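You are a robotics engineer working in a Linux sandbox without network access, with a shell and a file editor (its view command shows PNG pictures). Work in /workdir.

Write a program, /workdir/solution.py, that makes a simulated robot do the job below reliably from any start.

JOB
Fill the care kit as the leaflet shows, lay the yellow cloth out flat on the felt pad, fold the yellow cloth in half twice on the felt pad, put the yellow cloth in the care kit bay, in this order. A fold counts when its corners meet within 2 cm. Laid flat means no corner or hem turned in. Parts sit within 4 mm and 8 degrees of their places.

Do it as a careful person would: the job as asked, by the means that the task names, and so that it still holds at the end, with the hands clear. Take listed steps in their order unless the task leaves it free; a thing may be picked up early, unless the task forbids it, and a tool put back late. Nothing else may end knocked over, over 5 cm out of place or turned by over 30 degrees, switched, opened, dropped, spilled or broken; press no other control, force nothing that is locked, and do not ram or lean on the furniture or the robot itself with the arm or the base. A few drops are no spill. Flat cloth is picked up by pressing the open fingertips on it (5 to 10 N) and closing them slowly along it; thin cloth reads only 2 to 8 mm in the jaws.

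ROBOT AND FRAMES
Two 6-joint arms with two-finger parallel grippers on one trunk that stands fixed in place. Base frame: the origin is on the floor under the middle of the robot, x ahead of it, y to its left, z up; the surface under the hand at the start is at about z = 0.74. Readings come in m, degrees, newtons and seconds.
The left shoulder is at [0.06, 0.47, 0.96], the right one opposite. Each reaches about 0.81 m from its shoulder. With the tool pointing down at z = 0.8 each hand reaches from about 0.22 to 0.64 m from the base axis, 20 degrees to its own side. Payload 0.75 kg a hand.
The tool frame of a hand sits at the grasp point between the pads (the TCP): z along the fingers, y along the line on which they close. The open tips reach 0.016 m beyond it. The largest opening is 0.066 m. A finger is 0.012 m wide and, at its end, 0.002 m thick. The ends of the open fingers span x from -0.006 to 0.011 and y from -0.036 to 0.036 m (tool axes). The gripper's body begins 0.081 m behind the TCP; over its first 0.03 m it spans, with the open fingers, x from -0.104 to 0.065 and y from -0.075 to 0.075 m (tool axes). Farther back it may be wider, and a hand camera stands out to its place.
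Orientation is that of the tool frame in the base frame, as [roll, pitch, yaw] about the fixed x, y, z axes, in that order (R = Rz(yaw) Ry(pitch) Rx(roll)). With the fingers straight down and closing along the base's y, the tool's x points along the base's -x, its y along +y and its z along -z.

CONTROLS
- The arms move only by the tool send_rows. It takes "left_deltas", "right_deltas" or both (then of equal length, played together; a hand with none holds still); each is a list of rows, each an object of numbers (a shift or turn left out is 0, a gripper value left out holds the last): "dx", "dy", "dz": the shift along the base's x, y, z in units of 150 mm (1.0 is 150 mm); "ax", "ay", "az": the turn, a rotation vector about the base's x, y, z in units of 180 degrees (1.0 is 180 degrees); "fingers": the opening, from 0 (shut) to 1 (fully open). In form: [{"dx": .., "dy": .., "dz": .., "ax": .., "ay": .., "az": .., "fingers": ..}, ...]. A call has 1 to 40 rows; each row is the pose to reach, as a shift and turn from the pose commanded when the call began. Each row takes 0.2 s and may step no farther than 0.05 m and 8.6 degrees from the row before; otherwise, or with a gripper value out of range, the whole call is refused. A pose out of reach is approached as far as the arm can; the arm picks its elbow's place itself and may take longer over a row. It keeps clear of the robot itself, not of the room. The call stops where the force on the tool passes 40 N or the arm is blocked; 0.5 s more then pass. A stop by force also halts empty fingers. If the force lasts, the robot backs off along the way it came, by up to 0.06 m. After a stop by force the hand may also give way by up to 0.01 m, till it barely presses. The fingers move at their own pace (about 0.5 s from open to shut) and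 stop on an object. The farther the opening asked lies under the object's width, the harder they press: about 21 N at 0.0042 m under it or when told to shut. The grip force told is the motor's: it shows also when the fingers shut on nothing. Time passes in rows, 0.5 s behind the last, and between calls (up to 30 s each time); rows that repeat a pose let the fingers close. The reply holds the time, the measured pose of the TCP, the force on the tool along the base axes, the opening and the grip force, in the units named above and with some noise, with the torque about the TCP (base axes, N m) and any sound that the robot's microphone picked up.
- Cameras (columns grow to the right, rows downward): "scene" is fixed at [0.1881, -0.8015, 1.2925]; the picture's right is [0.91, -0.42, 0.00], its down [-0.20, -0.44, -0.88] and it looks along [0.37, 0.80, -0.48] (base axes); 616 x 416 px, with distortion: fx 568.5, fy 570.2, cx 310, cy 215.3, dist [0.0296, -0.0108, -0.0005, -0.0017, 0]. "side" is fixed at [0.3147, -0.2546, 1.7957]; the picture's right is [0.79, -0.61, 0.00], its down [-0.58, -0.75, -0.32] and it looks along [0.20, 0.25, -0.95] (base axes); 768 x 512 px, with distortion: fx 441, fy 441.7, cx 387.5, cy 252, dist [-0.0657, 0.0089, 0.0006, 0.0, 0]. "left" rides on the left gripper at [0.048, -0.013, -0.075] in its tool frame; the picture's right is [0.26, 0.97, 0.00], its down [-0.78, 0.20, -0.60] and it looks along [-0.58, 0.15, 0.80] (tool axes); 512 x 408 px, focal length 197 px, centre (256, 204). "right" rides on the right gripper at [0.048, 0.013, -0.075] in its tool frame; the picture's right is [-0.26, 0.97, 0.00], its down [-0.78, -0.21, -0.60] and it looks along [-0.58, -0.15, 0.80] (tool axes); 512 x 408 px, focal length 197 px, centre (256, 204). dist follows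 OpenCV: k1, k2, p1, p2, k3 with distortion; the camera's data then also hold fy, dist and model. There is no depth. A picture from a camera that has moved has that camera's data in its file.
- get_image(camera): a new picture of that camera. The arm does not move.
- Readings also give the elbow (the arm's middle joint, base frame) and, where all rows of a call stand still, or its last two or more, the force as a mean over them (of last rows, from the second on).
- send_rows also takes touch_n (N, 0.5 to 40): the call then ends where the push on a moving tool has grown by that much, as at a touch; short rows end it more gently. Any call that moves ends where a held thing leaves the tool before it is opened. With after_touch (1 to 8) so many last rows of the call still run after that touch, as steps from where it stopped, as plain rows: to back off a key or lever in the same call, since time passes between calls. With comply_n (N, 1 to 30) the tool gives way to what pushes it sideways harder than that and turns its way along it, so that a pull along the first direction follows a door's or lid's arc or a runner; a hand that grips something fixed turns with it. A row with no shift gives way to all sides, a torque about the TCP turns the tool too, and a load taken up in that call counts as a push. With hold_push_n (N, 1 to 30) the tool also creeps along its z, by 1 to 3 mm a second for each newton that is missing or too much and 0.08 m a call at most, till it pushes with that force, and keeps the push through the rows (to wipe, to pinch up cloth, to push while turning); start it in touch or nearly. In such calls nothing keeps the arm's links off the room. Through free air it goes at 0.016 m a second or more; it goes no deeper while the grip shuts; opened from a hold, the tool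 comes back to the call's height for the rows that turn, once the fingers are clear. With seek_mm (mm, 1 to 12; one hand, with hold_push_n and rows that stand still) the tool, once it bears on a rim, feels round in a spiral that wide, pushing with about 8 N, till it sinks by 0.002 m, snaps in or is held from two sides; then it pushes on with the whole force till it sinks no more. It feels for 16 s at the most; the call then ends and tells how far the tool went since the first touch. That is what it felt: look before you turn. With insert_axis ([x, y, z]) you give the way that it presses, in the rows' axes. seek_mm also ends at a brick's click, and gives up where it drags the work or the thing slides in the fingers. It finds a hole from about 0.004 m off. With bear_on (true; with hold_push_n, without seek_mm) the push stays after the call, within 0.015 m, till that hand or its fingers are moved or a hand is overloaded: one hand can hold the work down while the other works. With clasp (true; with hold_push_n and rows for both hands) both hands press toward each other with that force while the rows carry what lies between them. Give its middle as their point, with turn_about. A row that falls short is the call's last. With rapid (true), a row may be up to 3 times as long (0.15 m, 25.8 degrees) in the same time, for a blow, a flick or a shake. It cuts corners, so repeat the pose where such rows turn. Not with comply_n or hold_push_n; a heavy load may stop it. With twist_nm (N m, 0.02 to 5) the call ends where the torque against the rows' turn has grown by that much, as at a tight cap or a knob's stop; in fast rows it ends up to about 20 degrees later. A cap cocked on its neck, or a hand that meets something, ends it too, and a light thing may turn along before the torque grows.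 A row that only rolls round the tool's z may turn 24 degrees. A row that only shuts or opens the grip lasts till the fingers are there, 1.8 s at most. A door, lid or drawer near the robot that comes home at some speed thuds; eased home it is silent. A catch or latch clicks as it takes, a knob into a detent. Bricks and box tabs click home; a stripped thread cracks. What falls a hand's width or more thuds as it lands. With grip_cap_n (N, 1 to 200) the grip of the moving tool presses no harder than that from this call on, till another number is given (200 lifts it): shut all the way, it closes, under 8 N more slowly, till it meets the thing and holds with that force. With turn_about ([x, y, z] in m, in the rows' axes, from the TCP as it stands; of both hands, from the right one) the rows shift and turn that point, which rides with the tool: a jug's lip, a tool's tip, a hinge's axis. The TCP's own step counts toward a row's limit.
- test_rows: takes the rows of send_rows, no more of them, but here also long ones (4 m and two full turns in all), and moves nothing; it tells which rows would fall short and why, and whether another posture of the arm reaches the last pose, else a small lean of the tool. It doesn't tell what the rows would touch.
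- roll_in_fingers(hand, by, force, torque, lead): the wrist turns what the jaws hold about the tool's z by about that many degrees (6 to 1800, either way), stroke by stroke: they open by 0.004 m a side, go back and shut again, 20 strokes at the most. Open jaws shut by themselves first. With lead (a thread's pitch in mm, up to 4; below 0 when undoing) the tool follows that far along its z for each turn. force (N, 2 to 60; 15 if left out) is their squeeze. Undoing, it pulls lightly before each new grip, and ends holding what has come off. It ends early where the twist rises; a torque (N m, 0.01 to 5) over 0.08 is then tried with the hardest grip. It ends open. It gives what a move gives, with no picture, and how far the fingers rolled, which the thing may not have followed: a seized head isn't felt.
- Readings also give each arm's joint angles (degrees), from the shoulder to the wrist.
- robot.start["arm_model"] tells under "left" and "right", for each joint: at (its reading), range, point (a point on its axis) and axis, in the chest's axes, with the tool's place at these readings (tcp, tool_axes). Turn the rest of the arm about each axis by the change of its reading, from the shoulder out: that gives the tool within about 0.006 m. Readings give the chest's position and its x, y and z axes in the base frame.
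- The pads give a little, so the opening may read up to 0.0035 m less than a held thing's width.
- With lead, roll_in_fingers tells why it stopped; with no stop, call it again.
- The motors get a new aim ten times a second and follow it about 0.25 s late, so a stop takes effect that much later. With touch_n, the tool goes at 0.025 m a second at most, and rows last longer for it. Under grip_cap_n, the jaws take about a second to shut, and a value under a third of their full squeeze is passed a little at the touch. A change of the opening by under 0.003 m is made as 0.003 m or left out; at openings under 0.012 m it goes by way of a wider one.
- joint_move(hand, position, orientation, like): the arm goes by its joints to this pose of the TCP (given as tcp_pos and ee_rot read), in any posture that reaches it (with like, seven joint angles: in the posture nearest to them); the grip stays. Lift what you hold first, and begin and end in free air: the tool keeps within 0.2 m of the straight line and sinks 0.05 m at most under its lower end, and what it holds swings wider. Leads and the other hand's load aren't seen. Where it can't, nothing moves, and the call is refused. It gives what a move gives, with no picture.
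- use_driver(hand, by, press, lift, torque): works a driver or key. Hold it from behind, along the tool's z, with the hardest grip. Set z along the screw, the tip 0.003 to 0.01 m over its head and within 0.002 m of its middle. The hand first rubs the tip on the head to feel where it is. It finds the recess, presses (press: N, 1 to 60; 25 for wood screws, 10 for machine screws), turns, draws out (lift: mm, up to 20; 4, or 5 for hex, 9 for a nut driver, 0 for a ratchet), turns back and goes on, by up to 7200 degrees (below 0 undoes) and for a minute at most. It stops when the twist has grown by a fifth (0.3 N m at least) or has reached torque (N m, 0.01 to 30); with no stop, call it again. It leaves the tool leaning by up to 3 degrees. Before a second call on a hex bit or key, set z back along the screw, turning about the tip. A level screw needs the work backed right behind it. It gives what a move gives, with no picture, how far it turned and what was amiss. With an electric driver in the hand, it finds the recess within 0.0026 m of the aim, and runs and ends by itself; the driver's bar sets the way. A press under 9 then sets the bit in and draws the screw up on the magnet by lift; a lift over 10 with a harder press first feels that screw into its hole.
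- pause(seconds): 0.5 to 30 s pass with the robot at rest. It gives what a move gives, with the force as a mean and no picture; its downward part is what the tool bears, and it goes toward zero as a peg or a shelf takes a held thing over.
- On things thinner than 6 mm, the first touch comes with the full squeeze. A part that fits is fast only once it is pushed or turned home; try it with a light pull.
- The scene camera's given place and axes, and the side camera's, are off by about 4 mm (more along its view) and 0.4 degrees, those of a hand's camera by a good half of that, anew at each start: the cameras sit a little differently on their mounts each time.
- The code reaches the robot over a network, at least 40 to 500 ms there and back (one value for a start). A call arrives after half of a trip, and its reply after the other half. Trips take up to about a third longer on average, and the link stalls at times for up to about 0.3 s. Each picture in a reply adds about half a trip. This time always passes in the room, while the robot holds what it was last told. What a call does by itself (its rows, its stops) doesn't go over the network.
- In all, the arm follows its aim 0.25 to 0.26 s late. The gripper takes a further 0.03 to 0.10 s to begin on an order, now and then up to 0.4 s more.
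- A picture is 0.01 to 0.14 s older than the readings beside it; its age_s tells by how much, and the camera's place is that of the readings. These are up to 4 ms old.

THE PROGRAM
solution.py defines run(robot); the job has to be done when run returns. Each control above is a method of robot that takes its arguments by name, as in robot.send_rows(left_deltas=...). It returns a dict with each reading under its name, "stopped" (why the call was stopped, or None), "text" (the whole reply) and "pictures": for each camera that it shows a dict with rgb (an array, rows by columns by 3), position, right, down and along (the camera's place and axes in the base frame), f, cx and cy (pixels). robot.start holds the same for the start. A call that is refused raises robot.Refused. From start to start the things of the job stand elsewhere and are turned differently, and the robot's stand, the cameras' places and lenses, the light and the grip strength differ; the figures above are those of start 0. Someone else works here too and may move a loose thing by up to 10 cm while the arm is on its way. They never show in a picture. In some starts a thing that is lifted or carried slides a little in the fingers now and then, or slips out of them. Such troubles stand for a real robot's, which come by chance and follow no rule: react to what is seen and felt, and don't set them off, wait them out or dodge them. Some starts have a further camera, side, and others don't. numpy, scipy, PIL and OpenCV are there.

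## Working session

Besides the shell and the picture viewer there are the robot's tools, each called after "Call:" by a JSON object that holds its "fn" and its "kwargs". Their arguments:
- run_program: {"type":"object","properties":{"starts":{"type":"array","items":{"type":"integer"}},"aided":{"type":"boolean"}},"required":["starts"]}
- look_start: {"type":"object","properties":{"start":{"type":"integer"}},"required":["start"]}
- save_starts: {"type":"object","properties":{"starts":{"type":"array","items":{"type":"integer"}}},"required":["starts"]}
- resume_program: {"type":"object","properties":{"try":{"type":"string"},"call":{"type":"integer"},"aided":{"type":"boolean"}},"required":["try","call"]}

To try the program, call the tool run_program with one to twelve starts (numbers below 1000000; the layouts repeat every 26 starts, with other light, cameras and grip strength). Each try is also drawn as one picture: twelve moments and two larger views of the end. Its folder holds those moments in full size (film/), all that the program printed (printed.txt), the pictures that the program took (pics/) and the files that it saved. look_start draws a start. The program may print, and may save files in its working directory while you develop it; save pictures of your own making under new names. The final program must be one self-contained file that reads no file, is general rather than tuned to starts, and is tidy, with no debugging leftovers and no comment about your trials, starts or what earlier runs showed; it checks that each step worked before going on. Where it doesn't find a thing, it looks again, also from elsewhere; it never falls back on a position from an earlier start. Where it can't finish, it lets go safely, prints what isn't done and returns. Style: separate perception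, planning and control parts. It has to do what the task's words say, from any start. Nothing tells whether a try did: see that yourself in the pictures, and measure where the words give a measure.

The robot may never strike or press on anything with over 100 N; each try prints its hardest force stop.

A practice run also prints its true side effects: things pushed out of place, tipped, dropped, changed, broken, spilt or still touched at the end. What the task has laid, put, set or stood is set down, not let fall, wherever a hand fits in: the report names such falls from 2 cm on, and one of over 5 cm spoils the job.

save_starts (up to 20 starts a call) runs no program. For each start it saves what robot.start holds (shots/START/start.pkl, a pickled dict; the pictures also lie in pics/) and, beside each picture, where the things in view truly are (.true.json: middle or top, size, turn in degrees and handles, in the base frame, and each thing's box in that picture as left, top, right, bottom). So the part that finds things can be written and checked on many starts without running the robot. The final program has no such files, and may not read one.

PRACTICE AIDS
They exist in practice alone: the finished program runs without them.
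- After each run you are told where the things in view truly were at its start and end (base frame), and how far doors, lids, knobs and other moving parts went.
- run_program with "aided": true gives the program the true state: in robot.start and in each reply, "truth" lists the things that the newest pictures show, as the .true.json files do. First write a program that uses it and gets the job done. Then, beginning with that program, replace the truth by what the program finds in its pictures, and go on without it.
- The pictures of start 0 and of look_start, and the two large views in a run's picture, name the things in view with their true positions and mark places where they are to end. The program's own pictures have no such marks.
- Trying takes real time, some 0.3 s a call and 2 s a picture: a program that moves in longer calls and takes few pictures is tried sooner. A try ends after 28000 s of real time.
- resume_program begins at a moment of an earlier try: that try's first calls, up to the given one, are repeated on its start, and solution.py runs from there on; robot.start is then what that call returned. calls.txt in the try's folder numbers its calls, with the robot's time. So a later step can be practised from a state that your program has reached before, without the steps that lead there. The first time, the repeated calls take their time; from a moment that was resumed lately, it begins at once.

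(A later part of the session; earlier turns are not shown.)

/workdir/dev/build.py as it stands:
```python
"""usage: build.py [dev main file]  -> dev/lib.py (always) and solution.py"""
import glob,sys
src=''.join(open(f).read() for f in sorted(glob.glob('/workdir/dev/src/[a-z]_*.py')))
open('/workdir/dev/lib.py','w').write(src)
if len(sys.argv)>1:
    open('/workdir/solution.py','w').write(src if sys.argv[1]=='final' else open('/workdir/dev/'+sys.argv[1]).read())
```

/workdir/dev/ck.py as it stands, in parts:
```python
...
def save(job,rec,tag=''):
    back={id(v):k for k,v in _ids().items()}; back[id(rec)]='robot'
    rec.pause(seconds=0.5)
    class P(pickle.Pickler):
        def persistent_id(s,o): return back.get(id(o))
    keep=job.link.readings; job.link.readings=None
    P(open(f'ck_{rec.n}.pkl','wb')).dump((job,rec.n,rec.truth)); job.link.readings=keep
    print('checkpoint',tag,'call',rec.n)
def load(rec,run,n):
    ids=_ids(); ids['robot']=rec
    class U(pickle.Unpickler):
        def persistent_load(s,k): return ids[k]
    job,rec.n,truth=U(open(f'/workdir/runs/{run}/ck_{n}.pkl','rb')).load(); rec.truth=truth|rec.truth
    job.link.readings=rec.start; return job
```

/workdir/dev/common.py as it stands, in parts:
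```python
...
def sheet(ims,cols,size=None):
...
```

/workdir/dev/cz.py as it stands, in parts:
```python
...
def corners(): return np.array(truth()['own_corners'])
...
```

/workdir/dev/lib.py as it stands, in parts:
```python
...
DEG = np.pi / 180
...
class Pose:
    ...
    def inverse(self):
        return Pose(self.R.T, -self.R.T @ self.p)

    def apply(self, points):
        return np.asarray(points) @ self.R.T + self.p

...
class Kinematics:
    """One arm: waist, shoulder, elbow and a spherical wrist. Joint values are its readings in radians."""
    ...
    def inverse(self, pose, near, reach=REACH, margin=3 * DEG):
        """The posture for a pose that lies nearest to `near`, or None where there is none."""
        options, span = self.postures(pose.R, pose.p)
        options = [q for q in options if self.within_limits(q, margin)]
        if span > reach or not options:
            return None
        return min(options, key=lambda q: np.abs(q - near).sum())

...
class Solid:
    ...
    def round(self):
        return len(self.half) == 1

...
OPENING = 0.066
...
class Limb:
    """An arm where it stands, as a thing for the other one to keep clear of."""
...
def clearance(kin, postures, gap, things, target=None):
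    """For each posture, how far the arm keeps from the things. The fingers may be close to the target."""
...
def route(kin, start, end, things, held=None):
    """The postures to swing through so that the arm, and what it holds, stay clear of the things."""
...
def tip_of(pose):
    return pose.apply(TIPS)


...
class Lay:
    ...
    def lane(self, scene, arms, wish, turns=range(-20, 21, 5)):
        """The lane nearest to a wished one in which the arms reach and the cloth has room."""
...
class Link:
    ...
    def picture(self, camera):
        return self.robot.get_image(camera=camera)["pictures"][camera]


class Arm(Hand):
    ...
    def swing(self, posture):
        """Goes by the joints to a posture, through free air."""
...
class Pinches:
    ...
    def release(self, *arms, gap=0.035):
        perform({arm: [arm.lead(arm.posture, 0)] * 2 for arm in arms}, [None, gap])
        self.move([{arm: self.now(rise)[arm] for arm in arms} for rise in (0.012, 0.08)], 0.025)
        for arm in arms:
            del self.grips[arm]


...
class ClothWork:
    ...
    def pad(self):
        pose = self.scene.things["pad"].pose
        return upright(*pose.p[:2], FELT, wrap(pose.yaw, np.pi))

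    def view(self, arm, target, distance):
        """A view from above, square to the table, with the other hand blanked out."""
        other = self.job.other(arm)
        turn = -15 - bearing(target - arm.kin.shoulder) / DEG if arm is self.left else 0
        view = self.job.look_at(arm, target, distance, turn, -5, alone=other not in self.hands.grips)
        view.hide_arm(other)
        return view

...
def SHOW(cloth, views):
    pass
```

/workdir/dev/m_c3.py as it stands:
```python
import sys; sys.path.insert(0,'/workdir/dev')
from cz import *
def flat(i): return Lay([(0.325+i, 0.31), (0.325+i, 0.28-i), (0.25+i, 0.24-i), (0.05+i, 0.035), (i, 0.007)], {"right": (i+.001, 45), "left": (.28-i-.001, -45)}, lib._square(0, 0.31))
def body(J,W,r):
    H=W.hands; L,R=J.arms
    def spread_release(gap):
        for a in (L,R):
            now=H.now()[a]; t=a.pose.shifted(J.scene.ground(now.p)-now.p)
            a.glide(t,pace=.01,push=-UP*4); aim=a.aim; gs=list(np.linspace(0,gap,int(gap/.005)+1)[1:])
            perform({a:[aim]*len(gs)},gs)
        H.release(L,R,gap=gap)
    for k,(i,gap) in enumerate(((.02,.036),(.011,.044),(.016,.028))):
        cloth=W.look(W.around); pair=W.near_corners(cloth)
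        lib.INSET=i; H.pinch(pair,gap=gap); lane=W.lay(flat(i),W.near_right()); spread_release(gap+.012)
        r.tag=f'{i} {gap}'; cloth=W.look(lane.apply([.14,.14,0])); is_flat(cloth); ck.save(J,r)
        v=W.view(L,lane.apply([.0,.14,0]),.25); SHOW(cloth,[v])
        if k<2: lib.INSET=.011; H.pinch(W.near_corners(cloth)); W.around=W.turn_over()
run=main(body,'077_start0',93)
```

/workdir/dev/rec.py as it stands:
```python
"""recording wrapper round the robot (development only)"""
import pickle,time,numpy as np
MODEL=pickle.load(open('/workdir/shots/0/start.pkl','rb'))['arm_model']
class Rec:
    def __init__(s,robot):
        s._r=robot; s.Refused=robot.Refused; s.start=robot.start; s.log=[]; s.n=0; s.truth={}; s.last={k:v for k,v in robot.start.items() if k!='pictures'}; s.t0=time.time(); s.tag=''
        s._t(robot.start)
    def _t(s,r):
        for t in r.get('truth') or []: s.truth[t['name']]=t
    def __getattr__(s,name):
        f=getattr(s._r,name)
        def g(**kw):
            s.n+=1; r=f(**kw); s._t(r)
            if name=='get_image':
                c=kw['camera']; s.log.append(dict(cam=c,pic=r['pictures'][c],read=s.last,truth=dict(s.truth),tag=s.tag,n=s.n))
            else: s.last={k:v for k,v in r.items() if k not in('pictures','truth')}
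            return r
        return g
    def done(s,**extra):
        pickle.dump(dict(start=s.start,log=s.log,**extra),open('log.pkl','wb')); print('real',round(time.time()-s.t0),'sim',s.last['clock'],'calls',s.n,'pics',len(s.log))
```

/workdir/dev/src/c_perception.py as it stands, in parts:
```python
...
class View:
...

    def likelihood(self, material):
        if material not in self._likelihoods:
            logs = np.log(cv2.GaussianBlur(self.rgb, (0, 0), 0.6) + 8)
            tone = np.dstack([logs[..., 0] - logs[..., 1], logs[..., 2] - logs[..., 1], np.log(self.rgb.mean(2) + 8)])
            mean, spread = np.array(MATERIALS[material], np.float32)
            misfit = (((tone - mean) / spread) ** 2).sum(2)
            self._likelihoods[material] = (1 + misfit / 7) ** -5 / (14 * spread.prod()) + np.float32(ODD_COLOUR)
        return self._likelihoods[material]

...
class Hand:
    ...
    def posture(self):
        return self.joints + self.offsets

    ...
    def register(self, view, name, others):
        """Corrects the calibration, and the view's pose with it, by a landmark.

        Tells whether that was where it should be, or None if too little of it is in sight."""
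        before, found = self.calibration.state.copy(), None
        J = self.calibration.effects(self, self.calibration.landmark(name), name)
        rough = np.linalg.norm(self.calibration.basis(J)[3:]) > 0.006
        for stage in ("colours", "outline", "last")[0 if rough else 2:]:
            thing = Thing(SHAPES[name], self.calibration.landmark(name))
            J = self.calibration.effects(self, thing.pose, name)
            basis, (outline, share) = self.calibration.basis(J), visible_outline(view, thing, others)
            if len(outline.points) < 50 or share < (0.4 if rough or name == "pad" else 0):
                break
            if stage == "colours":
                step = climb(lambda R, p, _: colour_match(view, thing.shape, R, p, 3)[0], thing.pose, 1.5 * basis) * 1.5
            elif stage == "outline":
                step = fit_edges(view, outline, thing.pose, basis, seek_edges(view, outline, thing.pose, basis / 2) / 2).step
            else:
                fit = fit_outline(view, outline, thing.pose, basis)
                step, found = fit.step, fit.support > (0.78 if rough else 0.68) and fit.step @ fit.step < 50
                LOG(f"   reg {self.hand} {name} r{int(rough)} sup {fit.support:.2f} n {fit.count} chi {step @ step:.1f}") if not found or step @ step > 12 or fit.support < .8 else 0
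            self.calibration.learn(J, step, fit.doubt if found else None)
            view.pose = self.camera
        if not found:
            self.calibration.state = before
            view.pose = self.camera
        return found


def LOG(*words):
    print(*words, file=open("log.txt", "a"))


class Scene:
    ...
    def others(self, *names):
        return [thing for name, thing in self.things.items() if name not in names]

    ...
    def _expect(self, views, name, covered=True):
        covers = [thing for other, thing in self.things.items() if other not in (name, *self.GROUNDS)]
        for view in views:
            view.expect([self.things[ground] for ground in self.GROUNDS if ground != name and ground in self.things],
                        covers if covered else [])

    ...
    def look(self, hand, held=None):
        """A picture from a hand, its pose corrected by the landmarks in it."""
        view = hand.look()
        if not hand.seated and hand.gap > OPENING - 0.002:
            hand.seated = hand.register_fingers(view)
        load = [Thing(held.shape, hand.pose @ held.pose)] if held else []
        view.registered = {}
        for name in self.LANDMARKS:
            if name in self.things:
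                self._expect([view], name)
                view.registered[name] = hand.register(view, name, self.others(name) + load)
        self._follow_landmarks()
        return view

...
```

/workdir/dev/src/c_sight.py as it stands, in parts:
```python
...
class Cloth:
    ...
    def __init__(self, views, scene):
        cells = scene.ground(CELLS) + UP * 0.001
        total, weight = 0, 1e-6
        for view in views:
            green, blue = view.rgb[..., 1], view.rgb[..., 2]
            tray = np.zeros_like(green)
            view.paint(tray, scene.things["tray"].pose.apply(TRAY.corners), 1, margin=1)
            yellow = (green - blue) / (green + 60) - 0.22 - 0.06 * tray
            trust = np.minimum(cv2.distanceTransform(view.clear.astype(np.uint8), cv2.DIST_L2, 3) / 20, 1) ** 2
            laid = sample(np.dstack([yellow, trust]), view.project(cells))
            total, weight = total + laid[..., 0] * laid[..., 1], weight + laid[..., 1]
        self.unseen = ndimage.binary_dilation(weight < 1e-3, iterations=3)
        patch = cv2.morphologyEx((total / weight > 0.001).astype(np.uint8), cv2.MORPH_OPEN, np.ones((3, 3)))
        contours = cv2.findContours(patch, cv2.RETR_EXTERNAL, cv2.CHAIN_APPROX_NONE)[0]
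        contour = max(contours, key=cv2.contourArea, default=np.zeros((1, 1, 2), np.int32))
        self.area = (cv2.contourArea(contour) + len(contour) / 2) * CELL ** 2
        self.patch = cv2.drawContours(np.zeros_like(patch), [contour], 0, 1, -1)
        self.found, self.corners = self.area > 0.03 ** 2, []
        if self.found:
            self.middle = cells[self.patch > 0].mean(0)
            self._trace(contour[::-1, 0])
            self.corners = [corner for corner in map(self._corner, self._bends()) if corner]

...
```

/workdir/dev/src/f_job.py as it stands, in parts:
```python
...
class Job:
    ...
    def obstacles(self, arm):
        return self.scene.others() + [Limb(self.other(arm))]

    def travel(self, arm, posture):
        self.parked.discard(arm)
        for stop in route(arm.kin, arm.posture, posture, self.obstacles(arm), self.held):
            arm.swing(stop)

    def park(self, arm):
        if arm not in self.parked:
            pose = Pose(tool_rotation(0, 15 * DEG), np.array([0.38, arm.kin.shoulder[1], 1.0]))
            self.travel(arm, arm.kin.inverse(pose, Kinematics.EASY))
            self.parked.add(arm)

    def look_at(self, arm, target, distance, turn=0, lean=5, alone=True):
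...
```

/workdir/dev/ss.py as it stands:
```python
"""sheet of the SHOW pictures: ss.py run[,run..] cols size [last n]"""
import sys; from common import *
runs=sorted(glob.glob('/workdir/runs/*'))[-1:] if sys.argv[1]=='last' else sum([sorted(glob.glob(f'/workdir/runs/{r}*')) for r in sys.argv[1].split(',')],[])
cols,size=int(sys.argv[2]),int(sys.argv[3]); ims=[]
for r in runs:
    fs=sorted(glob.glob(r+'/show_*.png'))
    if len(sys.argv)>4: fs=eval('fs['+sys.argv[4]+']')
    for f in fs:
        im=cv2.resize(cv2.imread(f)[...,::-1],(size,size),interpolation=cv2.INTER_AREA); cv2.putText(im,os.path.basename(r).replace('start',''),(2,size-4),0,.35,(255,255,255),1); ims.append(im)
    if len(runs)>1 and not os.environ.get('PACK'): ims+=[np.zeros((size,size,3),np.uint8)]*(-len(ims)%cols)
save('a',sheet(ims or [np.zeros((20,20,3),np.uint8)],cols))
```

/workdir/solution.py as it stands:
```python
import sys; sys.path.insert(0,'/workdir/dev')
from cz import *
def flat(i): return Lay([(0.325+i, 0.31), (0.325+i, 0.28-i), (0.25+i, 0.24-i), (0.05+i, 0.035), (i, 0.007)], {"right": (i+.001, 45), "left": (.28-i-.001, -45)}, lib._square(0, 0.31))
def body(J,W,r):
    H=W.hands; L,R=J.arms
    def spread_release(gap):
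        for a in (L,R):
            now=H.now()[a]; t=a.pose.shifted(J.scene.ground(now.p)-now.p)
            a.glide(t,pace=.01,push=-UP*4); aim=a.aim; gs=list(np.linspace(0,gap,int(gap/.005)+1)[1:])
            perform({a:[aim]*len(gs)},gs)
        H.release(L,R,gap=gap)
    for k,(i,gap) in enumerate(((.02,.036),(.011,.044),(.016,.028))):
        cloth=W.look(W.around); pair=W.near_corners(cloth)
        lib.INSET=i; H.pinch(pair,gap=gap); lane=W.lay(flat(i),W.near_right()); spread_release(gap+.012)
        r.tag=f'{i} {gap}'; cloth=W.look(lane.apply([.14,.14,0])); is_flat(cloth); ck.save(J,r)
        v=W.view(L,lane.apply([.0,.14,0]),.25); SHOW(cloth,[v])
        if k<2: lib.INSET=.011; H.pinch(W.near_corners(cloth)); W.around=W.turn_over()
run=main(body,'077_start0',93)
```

View /workdir/view/a.png

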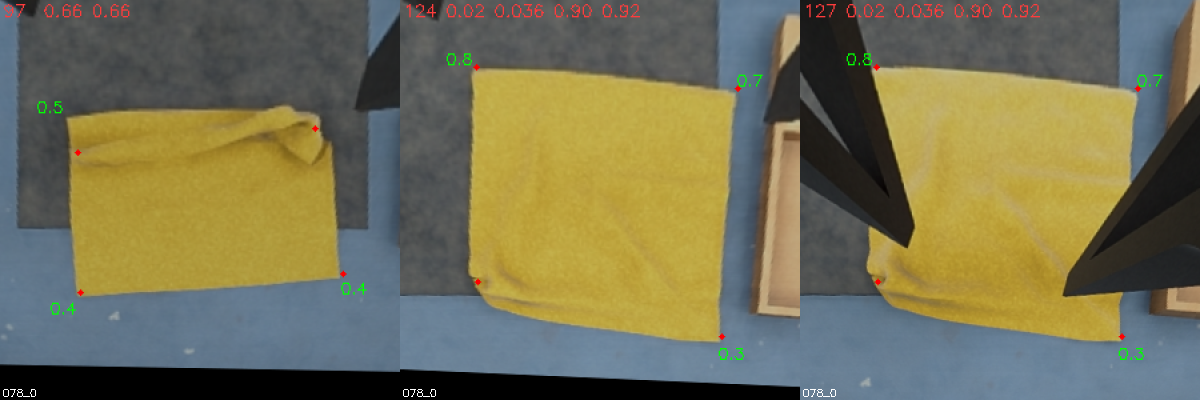

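```bash
cd /workdir; python - <<'E'
p='/workdir/dev/src/c_perception.py'; s=open(p).read()
s=s.replace('''        view.registered = {}
        for name in self.LANDMARKS:
            if name in self.things:
                self._expect([view], name)
                view.registered[name] = hand.register(view, name, self.others(name) + load)
''','''        clear, view.registered = view.clear, {}
        cloth = cv2.morphologyEx((view.yellowness() > 0.3).astype(np.uint8), cv2.MORPH_OPEN, np.ones((7, 7)))
        view.clear = clear * (1 - cv2.dilate(cloth, np.ones((13, 13))))
        for name in self.LANDMARKS:
            if name in self.things:
                self._expect([view], name)
                view.registered[name] = hand.register(view, name, self.others(name) + load)
        view.clear = clear
''')
s=s.replace('''    def likelihood(self, material):''','''    def yellowness(self):
        return (self.rgb[..., 1] - self.rgb[..., 2]) / (self.rgb[..., 1] + 60)

    def likelihood(self, material):''')
s=s.replace('''if not found or step @ step > 12 or fit.support < .8 else 0''','''if not found or step @ step > 10 or fit.support < .8 else 0''')
open(p,'w').write(s)
p='/workdir/dev/src/c_sight.py'; s=open(p).read()
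s=s.replace('''            green, blue = view.rgb[..., 1], view.rgb[..., 2]
            tray = np.zeros_like(green)
''','''            tray = np.zeros_like(view.clear)
''').replace("yellow = (green - blue) / (green + 60) - 0.22","yellow = view.yellowness() - 0.22")
open(p,'w').write(s)
p='/workdir/dev/src/f_job.py'; s=open(p).read()
s=s.replace('''        self.parked.discard(arm)
        for stop in route(arm.kin, arm.posture, posture, self.obstacles(arm), self.held):
            arm.swing(stop)
''','''        """Swings an arm to a posture. The other one makes way if it has to, and can."""
        other = self.other(arm)
        if other.gap > 0.02 and clearance(arm.kin, np.linspace(arm.posture, posture, 12)[3:], OPENING, [Limb(other)]).min() < 0.02:
            self.park(other)
        self.parked.discard(arm)
        for stop in route(arm.kin, arm.posture, posture, self.obstacles(arm), self.held):
            arm.swing(stop)
''').replace('''            self.travel(arm, arm.kin.inverse(pose, Kinematics.EASY))
            self.parked.add(arm)
''','''            for stop in route(arm.kin, arm.posture, arm.kin.inverse(pose, Kinematics.EASY), self.obstacles(arm)):
                arm.swing(stop)
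            self.parked.add(arm)
''').replace("OPENING, [Limb(other)]).min() < 0.02","OPENING, [Limb(other)]).min() < 0.01")
open(p,'w').write(s)
p='/workdir/dev/m_c3.py'; s=open(p).read()
s=s.replace('''    def spread_release(gap):
''','''    def spread_release(gap):
        LOG([tip_of(a.pose).round(3) for a in (L,R)],[a.gap for a in (L,R)],[(a.posture/DEG).round() for a in (L,R)]); r.tag='end'; J.link.picture('left'); J.link.picture('right'); LOG(corners().round(3).tolist())
''').replace("        H.release(L,R,gap=gap)\n","        r.tag='open'; J.link.picture('left'); J.link.picture('right'); H.release(L,R,gap=gap)\n").replace("        v=W.view(L,lane.apply([.0,.14,0]),.25); SHOW(cloth,[v])\n","")
open(p,'w').write(s)
E
cat > dev/tips.py <<'E'
"""close crops round the fingertips for tagged pictures: tips.py tag,tag cols [run]"""
import sys; from common import *
f=sorted(glob.glob(f'/workdir/runs/{sys.argv[3] if len(sys.argv)>3 else ""}*/log.pkl'))[-1]
L=pickle.load(open(f,'rb'))['log']; ims=[]
for e in L:
    if e['cam'] in('left','right') and e['tag'] in sys.argv[1].split(','):
        im=cv2.resize(e['pic']['rgb'][60:250,136:376],(300,238),interpolation=cv2.INTER_CUBIC); cv2.putText(im,f"{e['n']} {e['cam']} {e['tag']}",(4,14),0,.45,(255,0,0),1); ims.append(im)
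a=cv2.imread('/workdir/view/a.png')[...,::-1]
save('a',sheet([sheet(ims,int(sys.argv[2]))],1) if not os.environ.get('ADD') else (lambda b:np.vstack([np.pad(i,((0,0),(0,max(a.shape[1],b.shape[1])-i.shape[1]),(0,0))) for i in (a,b)]))(sheet(ims,int(sys.argv[2]))))
E
python dev/build.py m_c3.py
```

```text
(no output)
```

Call:
{"fn": "resume_program", "kwargs": {"try": "077_start0", "call": 93, "aided": true}}

```text
start 0: the program ran to its end; ended at 442 s after 129 calls; force stops 0; side effects: ck cloth is still touched; picture: runs/079_start0/film.png
truly, at the start (base frame, m): care kit tray middle [0.501, -0.112, 0.753], turned -95.0 degrees; small oil bottle middle [0.746, -0.207, 0.783], turned -114.0 degrees; beeswax tin middle [0.707, -0.355, 0.752], turned -89.0 degrees; round wax dauber middle [0.672, -0.287, 0.776], turned -94.0 degrees; cork rubbing block middle [0.628, -0.389, 0.756], turned -110.0 degrees; cream filler stick middle [0.456, -0.35, 0.774], turned -77.0 degrees; orange filler stick middle [0.485, -0.291, 0.774], turned -77.0 degrees; red filler stick middle [0.496, -0.34, 0.774], turned -77.0 degrees; black filler stick middle [0.444, -0.301, 0.774], turned -77.0 degrees; yellow cloth middle [0.54, 0.24, 0.763], its own corners [[0.505, 0.229, 0.744], [0.56, 0.159, 0.744], [0.48, 0.21, 0.769], [0.612, 0.332, 0.748]], 20% lying open; felt pad top [0.555, 0.215, 0.743], turned -90.0 degrees; care kit bay top [0.448, -0.107, 0.746], turned -95.0 degrees; wax stick block middle [0.47, -0.32, 0.749], turned -77.0 degrees
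truly, at the end (base frame, m): care kit tray middle [0.501, -0.112, 0.753], turned -95.0 degrees; small oil bottle middle [0.746, -0.207, 0.783], turned -114.0 degrees; beeswax tin middle [0.707, -0.355, 0.752], turned -89.0 degrees; round wax dauber middle [0.672, -0.287, 0.776], turned -94.0 degrees; cork rubbing block middle [0.628, -0.389, 0.756], turned -110.0 degrees; cream filler stick middle [0.456, -0.35, 0.774], turned -77.0 degrees; orange filler stick middle [0.485, -0.291, 0.774], turned -77.0 degrees; red filler stick middle [0.496, -0.34, 0.774], turned -77.0 degrees; black filler stick middle [0.444, -0.301, 0.774], turned -77.0 degrees; yellow cloth middle [0.422, 0.186, 0.75], its own corners [[0.44, 0.333, 0.744], [0.428, 0.07, 0.751], [0.363, 0.057, 0.762], [0.301, 0.303, 0.747]], 58% lying open; felt pad top [0.555, 0.215, 0.743], turned -90.0 degrees; care kit bay top [0.448, -0.107, 0.746], turned -95.0 degrees; wax stick block middle [0.47, -0.32, 0.749], turned -77.0 degrees
checkpoint  call 128
checkpoint  call 183
SET=i; H.pinch(pair,gap=gap); lane=W.lay(flat(i),W.near_right()); spread_release(gap+.012)
                 ~~~~~~~^^^^^^^^^^^^^^
  File "/workdir/dev/lib.py", line 1800, in pinch
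    self.carry([self.now(0.025)])
    ~~~~~~~~~~^^^^^^^^^^^^^^^^^^^
  File "/workdir/dev/lib.py", line 1865, in carry
    self.check(*self.grips)
    ~~~~~~~~~~^^^^^^^^^^^^^
  File "/workdir/dev/lib.py", line 1838, in check
    raise Mishap("the cloth is not in the fingers")
lib.Mishap: the cloth is not in the fingers

checkpoint  call 222
real 611 sim 441.8 calls 222 pics 23
```

```bash
cd /workdir; grep -v "choose" $(ls -d runs/* | tail -1)/log.txt; python dev/ss.py last 6 250; ADD=1 python dev/tips.py end,open 4
```

```text
  hover [-0.8 -0.7  0. ] 0.2
  pinch right [1.4 1.2 1.9] gap 0.0022
  hover [ -3.6 -13.9   0. ] 0.4
  pinch left [ 3.  -4.   0.7] gap 0.002
lane [0.329 0.029 0.743] -5 1.5
[array([0.369, 0.276, 0.747]), array([0.343, 0.057, 0.752])] [0.002, 0.0022] [array([ 32.,  26., 117.,   0.,  36., -20.]), array([64., 54., 61., -7., 51., 27.])]
[[0.617, 0.284, 0.744], [0.581, 0.008, 0.741], [0.331, 0.035, 0.767], [0.356, 0.29, 0.741]]
flat? 0.914 [0.266 0.251 0.28  0.258] [0.5, 0.4, 0.6, 1.0]
  hover [1.6 0.7 0. ] 0.5
  pinch right [ 0.2  1.3 -0.4] gap 0.0024
  hover [-10.3  -3.9  -0. ] 0.8
  pinch left [ 0.9 -0.3  0.2] gap 0.0024
[142] t=268 turn_over
lane [0.32  0.069 0.743] 0 0.0
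  hover [ 1.7 -1.2  0. ] 0.7
  pinch right [-0.9  1.8  0.4] gap 0.0018
  hover None None
  pinch left [ 1.6 -4.5  0.5] gap 0.0034
lane [0.35  0.029 0.743] -5 0.9
[array([0.383, 0.294, 0.748]), array([0.359, 0.042, 0.749])] [0.0016, 0.0016] [array([ 29.,  27., 116.,   0.,  38., -22.]), array([61., 57., 55., -4., 59., 23.])]
[[0.379, 0.302, 0.748], [0.366, 0.041, 0.763], [0.599, -0.013, 0.741], [0.641, 0.262, 0.744]]
flat? 0.961 [0.266 0.249 0.281 0.274] [1.5, 0.6, 0.8, 0.4]
  hover [ 2.6 -1.6  0. ] 1.4
  pinch right [ 8.8 -5.5  1.2] gap 0.01
  hover [ -6. -10.   0.] 0.2
  pinch left [5.3 2.8 3.4] gap 0.0022
[198] t=390 turn_over
lane [0.319 0.07  0.743] 0 0.0
  hover [1.7 3.2 0. ] 0.8
  pinch right [2.5 0.1 1.5] gap 0.004
  hover [ -3.4 -11.5   0. ] 0.3
  pinch left [ 2.7 -0.9  0.9] gap 0.0
```

View /workdir/view/a.png

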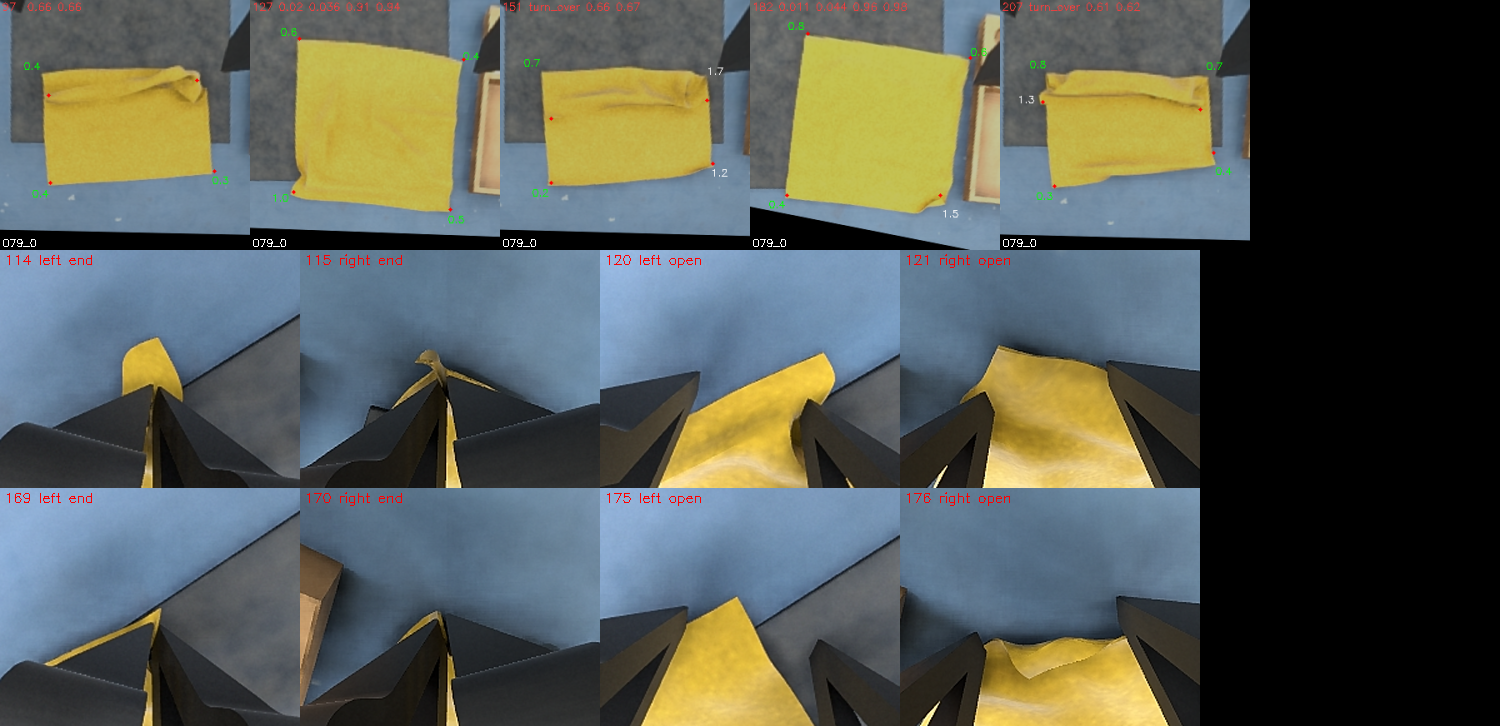

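```bash
cd /workdir; wc -l dev/src/*.py dev/*.py | tail -60; cat dev/build.py; cat dev/cz.py
```

```text
   143 dev/src/e_control.py
   144 dev/src/e_zcloth.py
   157 dev/src/f_job.py
   191 dev/src/g_cloth.py
     6 dev/build.py
    18 dev/ck.py
    18 dev/common.py
   197 dev/cx.py
    30 dev/cy.py
    53 dev/cz.py
    20 dev/dbg.py
   190 dev/g_cloth_old.py
  2219 dev/lib.py
    11 dev/m_c0.py
    11 dev/m_c1.py
    12 dev/m_c2.py
    18 dev/m_c3.py
    13 dev/m_fill.py
    18 dev/m_settle.py
    24 dev/m_survey.py
    12 dev/off.py
    20 dev/rec.py
    13 dev/sh.py
    22 dev/sl.py
    11 dev/ss.py
    23 dev/t1.py
    26 dev/t10.py
    26 dev/t10b.py
    44 dev/t11.py
    18 dev/t12.py
    31 dev/t13.py
    33 dev/t14.py
    22 dev/t15.py
    25 dev/t16.py
    16 dev/t17.py
    12 dev/t18.py
    51 dev/t19.py
   105 dev/t2.py
     8 dev/t20.py
    10 dev/t21.py
    13 dev/t22.py
    10 dev/t23.py
    20 dev/t24.py
    14 dev/t25.py
    12 dev/t26.py
    34 dev/t3.py
    21 dev/t30.py
    38 dev/t4.py
    18 dev/t5.py
    19 dev/t6.py
    12 dev/t7.py
    22 dev/t8.py
    22 dev/t9.py
     9 dev/tips.py
    19 dev/vc.py
     9 dev/vf.py
    50 dev/xlib.py
    44 dev/y.py
     7 dev/zm.py
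  5998 total
"""usage: build.py [dev main file]  -> dev/lib.py (always) and solution.py"""
import glob,sys
src=''.join(open(f).read() for f in sorted(glob.glob('/workdir/dev/src/[a-z]_*.py')))
open('/workdir/dev/lib.py','w').write(src)
if len(sys.argv)>1:
    open('/workdir/solution.py','w').write(src if sys.argv[1]=='final' else open('/workdir/dev/'+sys.argv[1]).read())
"""cloth pipeline helpers (development only)"""
import sys; sys.path.insert(0,'/workdir/dev')
import lib
from lib import *
from rec import *
import traceback,ck
STATE={}
def truth():
    r=STATE['r']; t=r.truth.get('yellow cloth')
    return t
def corners(): return np.array(truth()['own_corners'])
def SHOW(c,views,size=300,half=.21):
    r=STATE['r']; v=views[-1]
    m=c.middle if c.found else v.on_level(np.array([256,115.]),FELT)
    g=np.stack(np.meshgrid(np.linspace(m[1]+half,m[1]-half,size),np.linspace(m[0]+half,m[0]-half,size)),-1)[...,::-1]; g=np.dstack([g,np.full((size,size),FELT)])
    im=np.clip(sample(v.rgb,v.project(g))*.85,0,255).astype(np.uint8).copy()
    px=lambda p:tuple(np.round([(m[1]+half-p[1])/2/half*(size-1),(m[0]+half-p[0])/2/half*(size-1)]).astype(int).tolist())
    if c.found:
        for p in c.outline[c.cut][::4]: cv2.circle(im,px(p),0,(255,0,255),-1)
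        for k in c.corners:
            if k.flaw<2.5: cv2.putText(im,f'{k.flaw:.1f}',px(k.point-k.inward*.02+[-.005,.015,0]),0,.4,(0,255,0) if k.flaw<1 else (255,255,255),1)
    t=truth()
    if t:
        for k in corners(): cv2.circle(im,px(k),2,(255,0,0),-1)
    cv2.putText(im,f"{r.n} {r.tag} {c.area/.0784:.2f} {t and t['lies_open']}",(2,12),0,.42,(255,60,60),1)
    cv2.imwrite(f'show_{r.n:04d}.png',im[...,::-1])
lib.SHOW=SHOW
def wrapped(cls,name):
    f=getattr(cls,name)
    def g(s,*a,**k):
        r=STATE['r']; r.tag=name; lib.LOG(f'[{r.n}] t={r.last["clock"]:.0f} {name}'); return f(s,*a,**k)
    setattr(cls,name,g)
for n in 'unravel turn_over shake_out slide fold_once fold_again put_down stow drag'.split():
    if hasattr(ClothWork,n): wrapped(ClothWork,n)
def main(body,run=None,n=None):
    def run_(robot):
        r=STATE['r']=Rec(robot)
        if run: J=ck.load(r,run,n)
        else: J=Job(r)
        if not hasattr(J,'W'): J.W=ClothWork(J)
        try: body(J,J.W,r)
        except Exception: print(traceback.format_exc()[-500:])
        ck.save(J,r); r.done()
    return run_
def quick_survey(J):
    tray = J.find_landmark("tray", J.right, [(0.53, -0.08), (0.5, 0.1), (0.55, -0.3)])
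    for view in ((0.28, 60, 0), (0.30, -50, 20), (0.33, 0, 40)): J.look_at(J.right, tray, *view)
    for view in ((0.32, 0, 15), (0.30, -40, 35)): J.look_at(J.left, tray, *view)
    pad = J.find_landmark("pad", J.left, [(0.55, tray[1] + 0.32), (0.55, 0.4), (0.5, 0.15)])
    views=[J.look_at(J.left, pad, *view) for view in ((0.30, 60, 0), (0.30, -60, 10), (0.33, 20, 30))]
    J.scene.find("leaflet", views)
def spread(groups=None):
    K=corners(); D=cdist(K,K); return np.sort(D[np.triu_indices(4,1)]*1000).round().astype(int).tolist()
```

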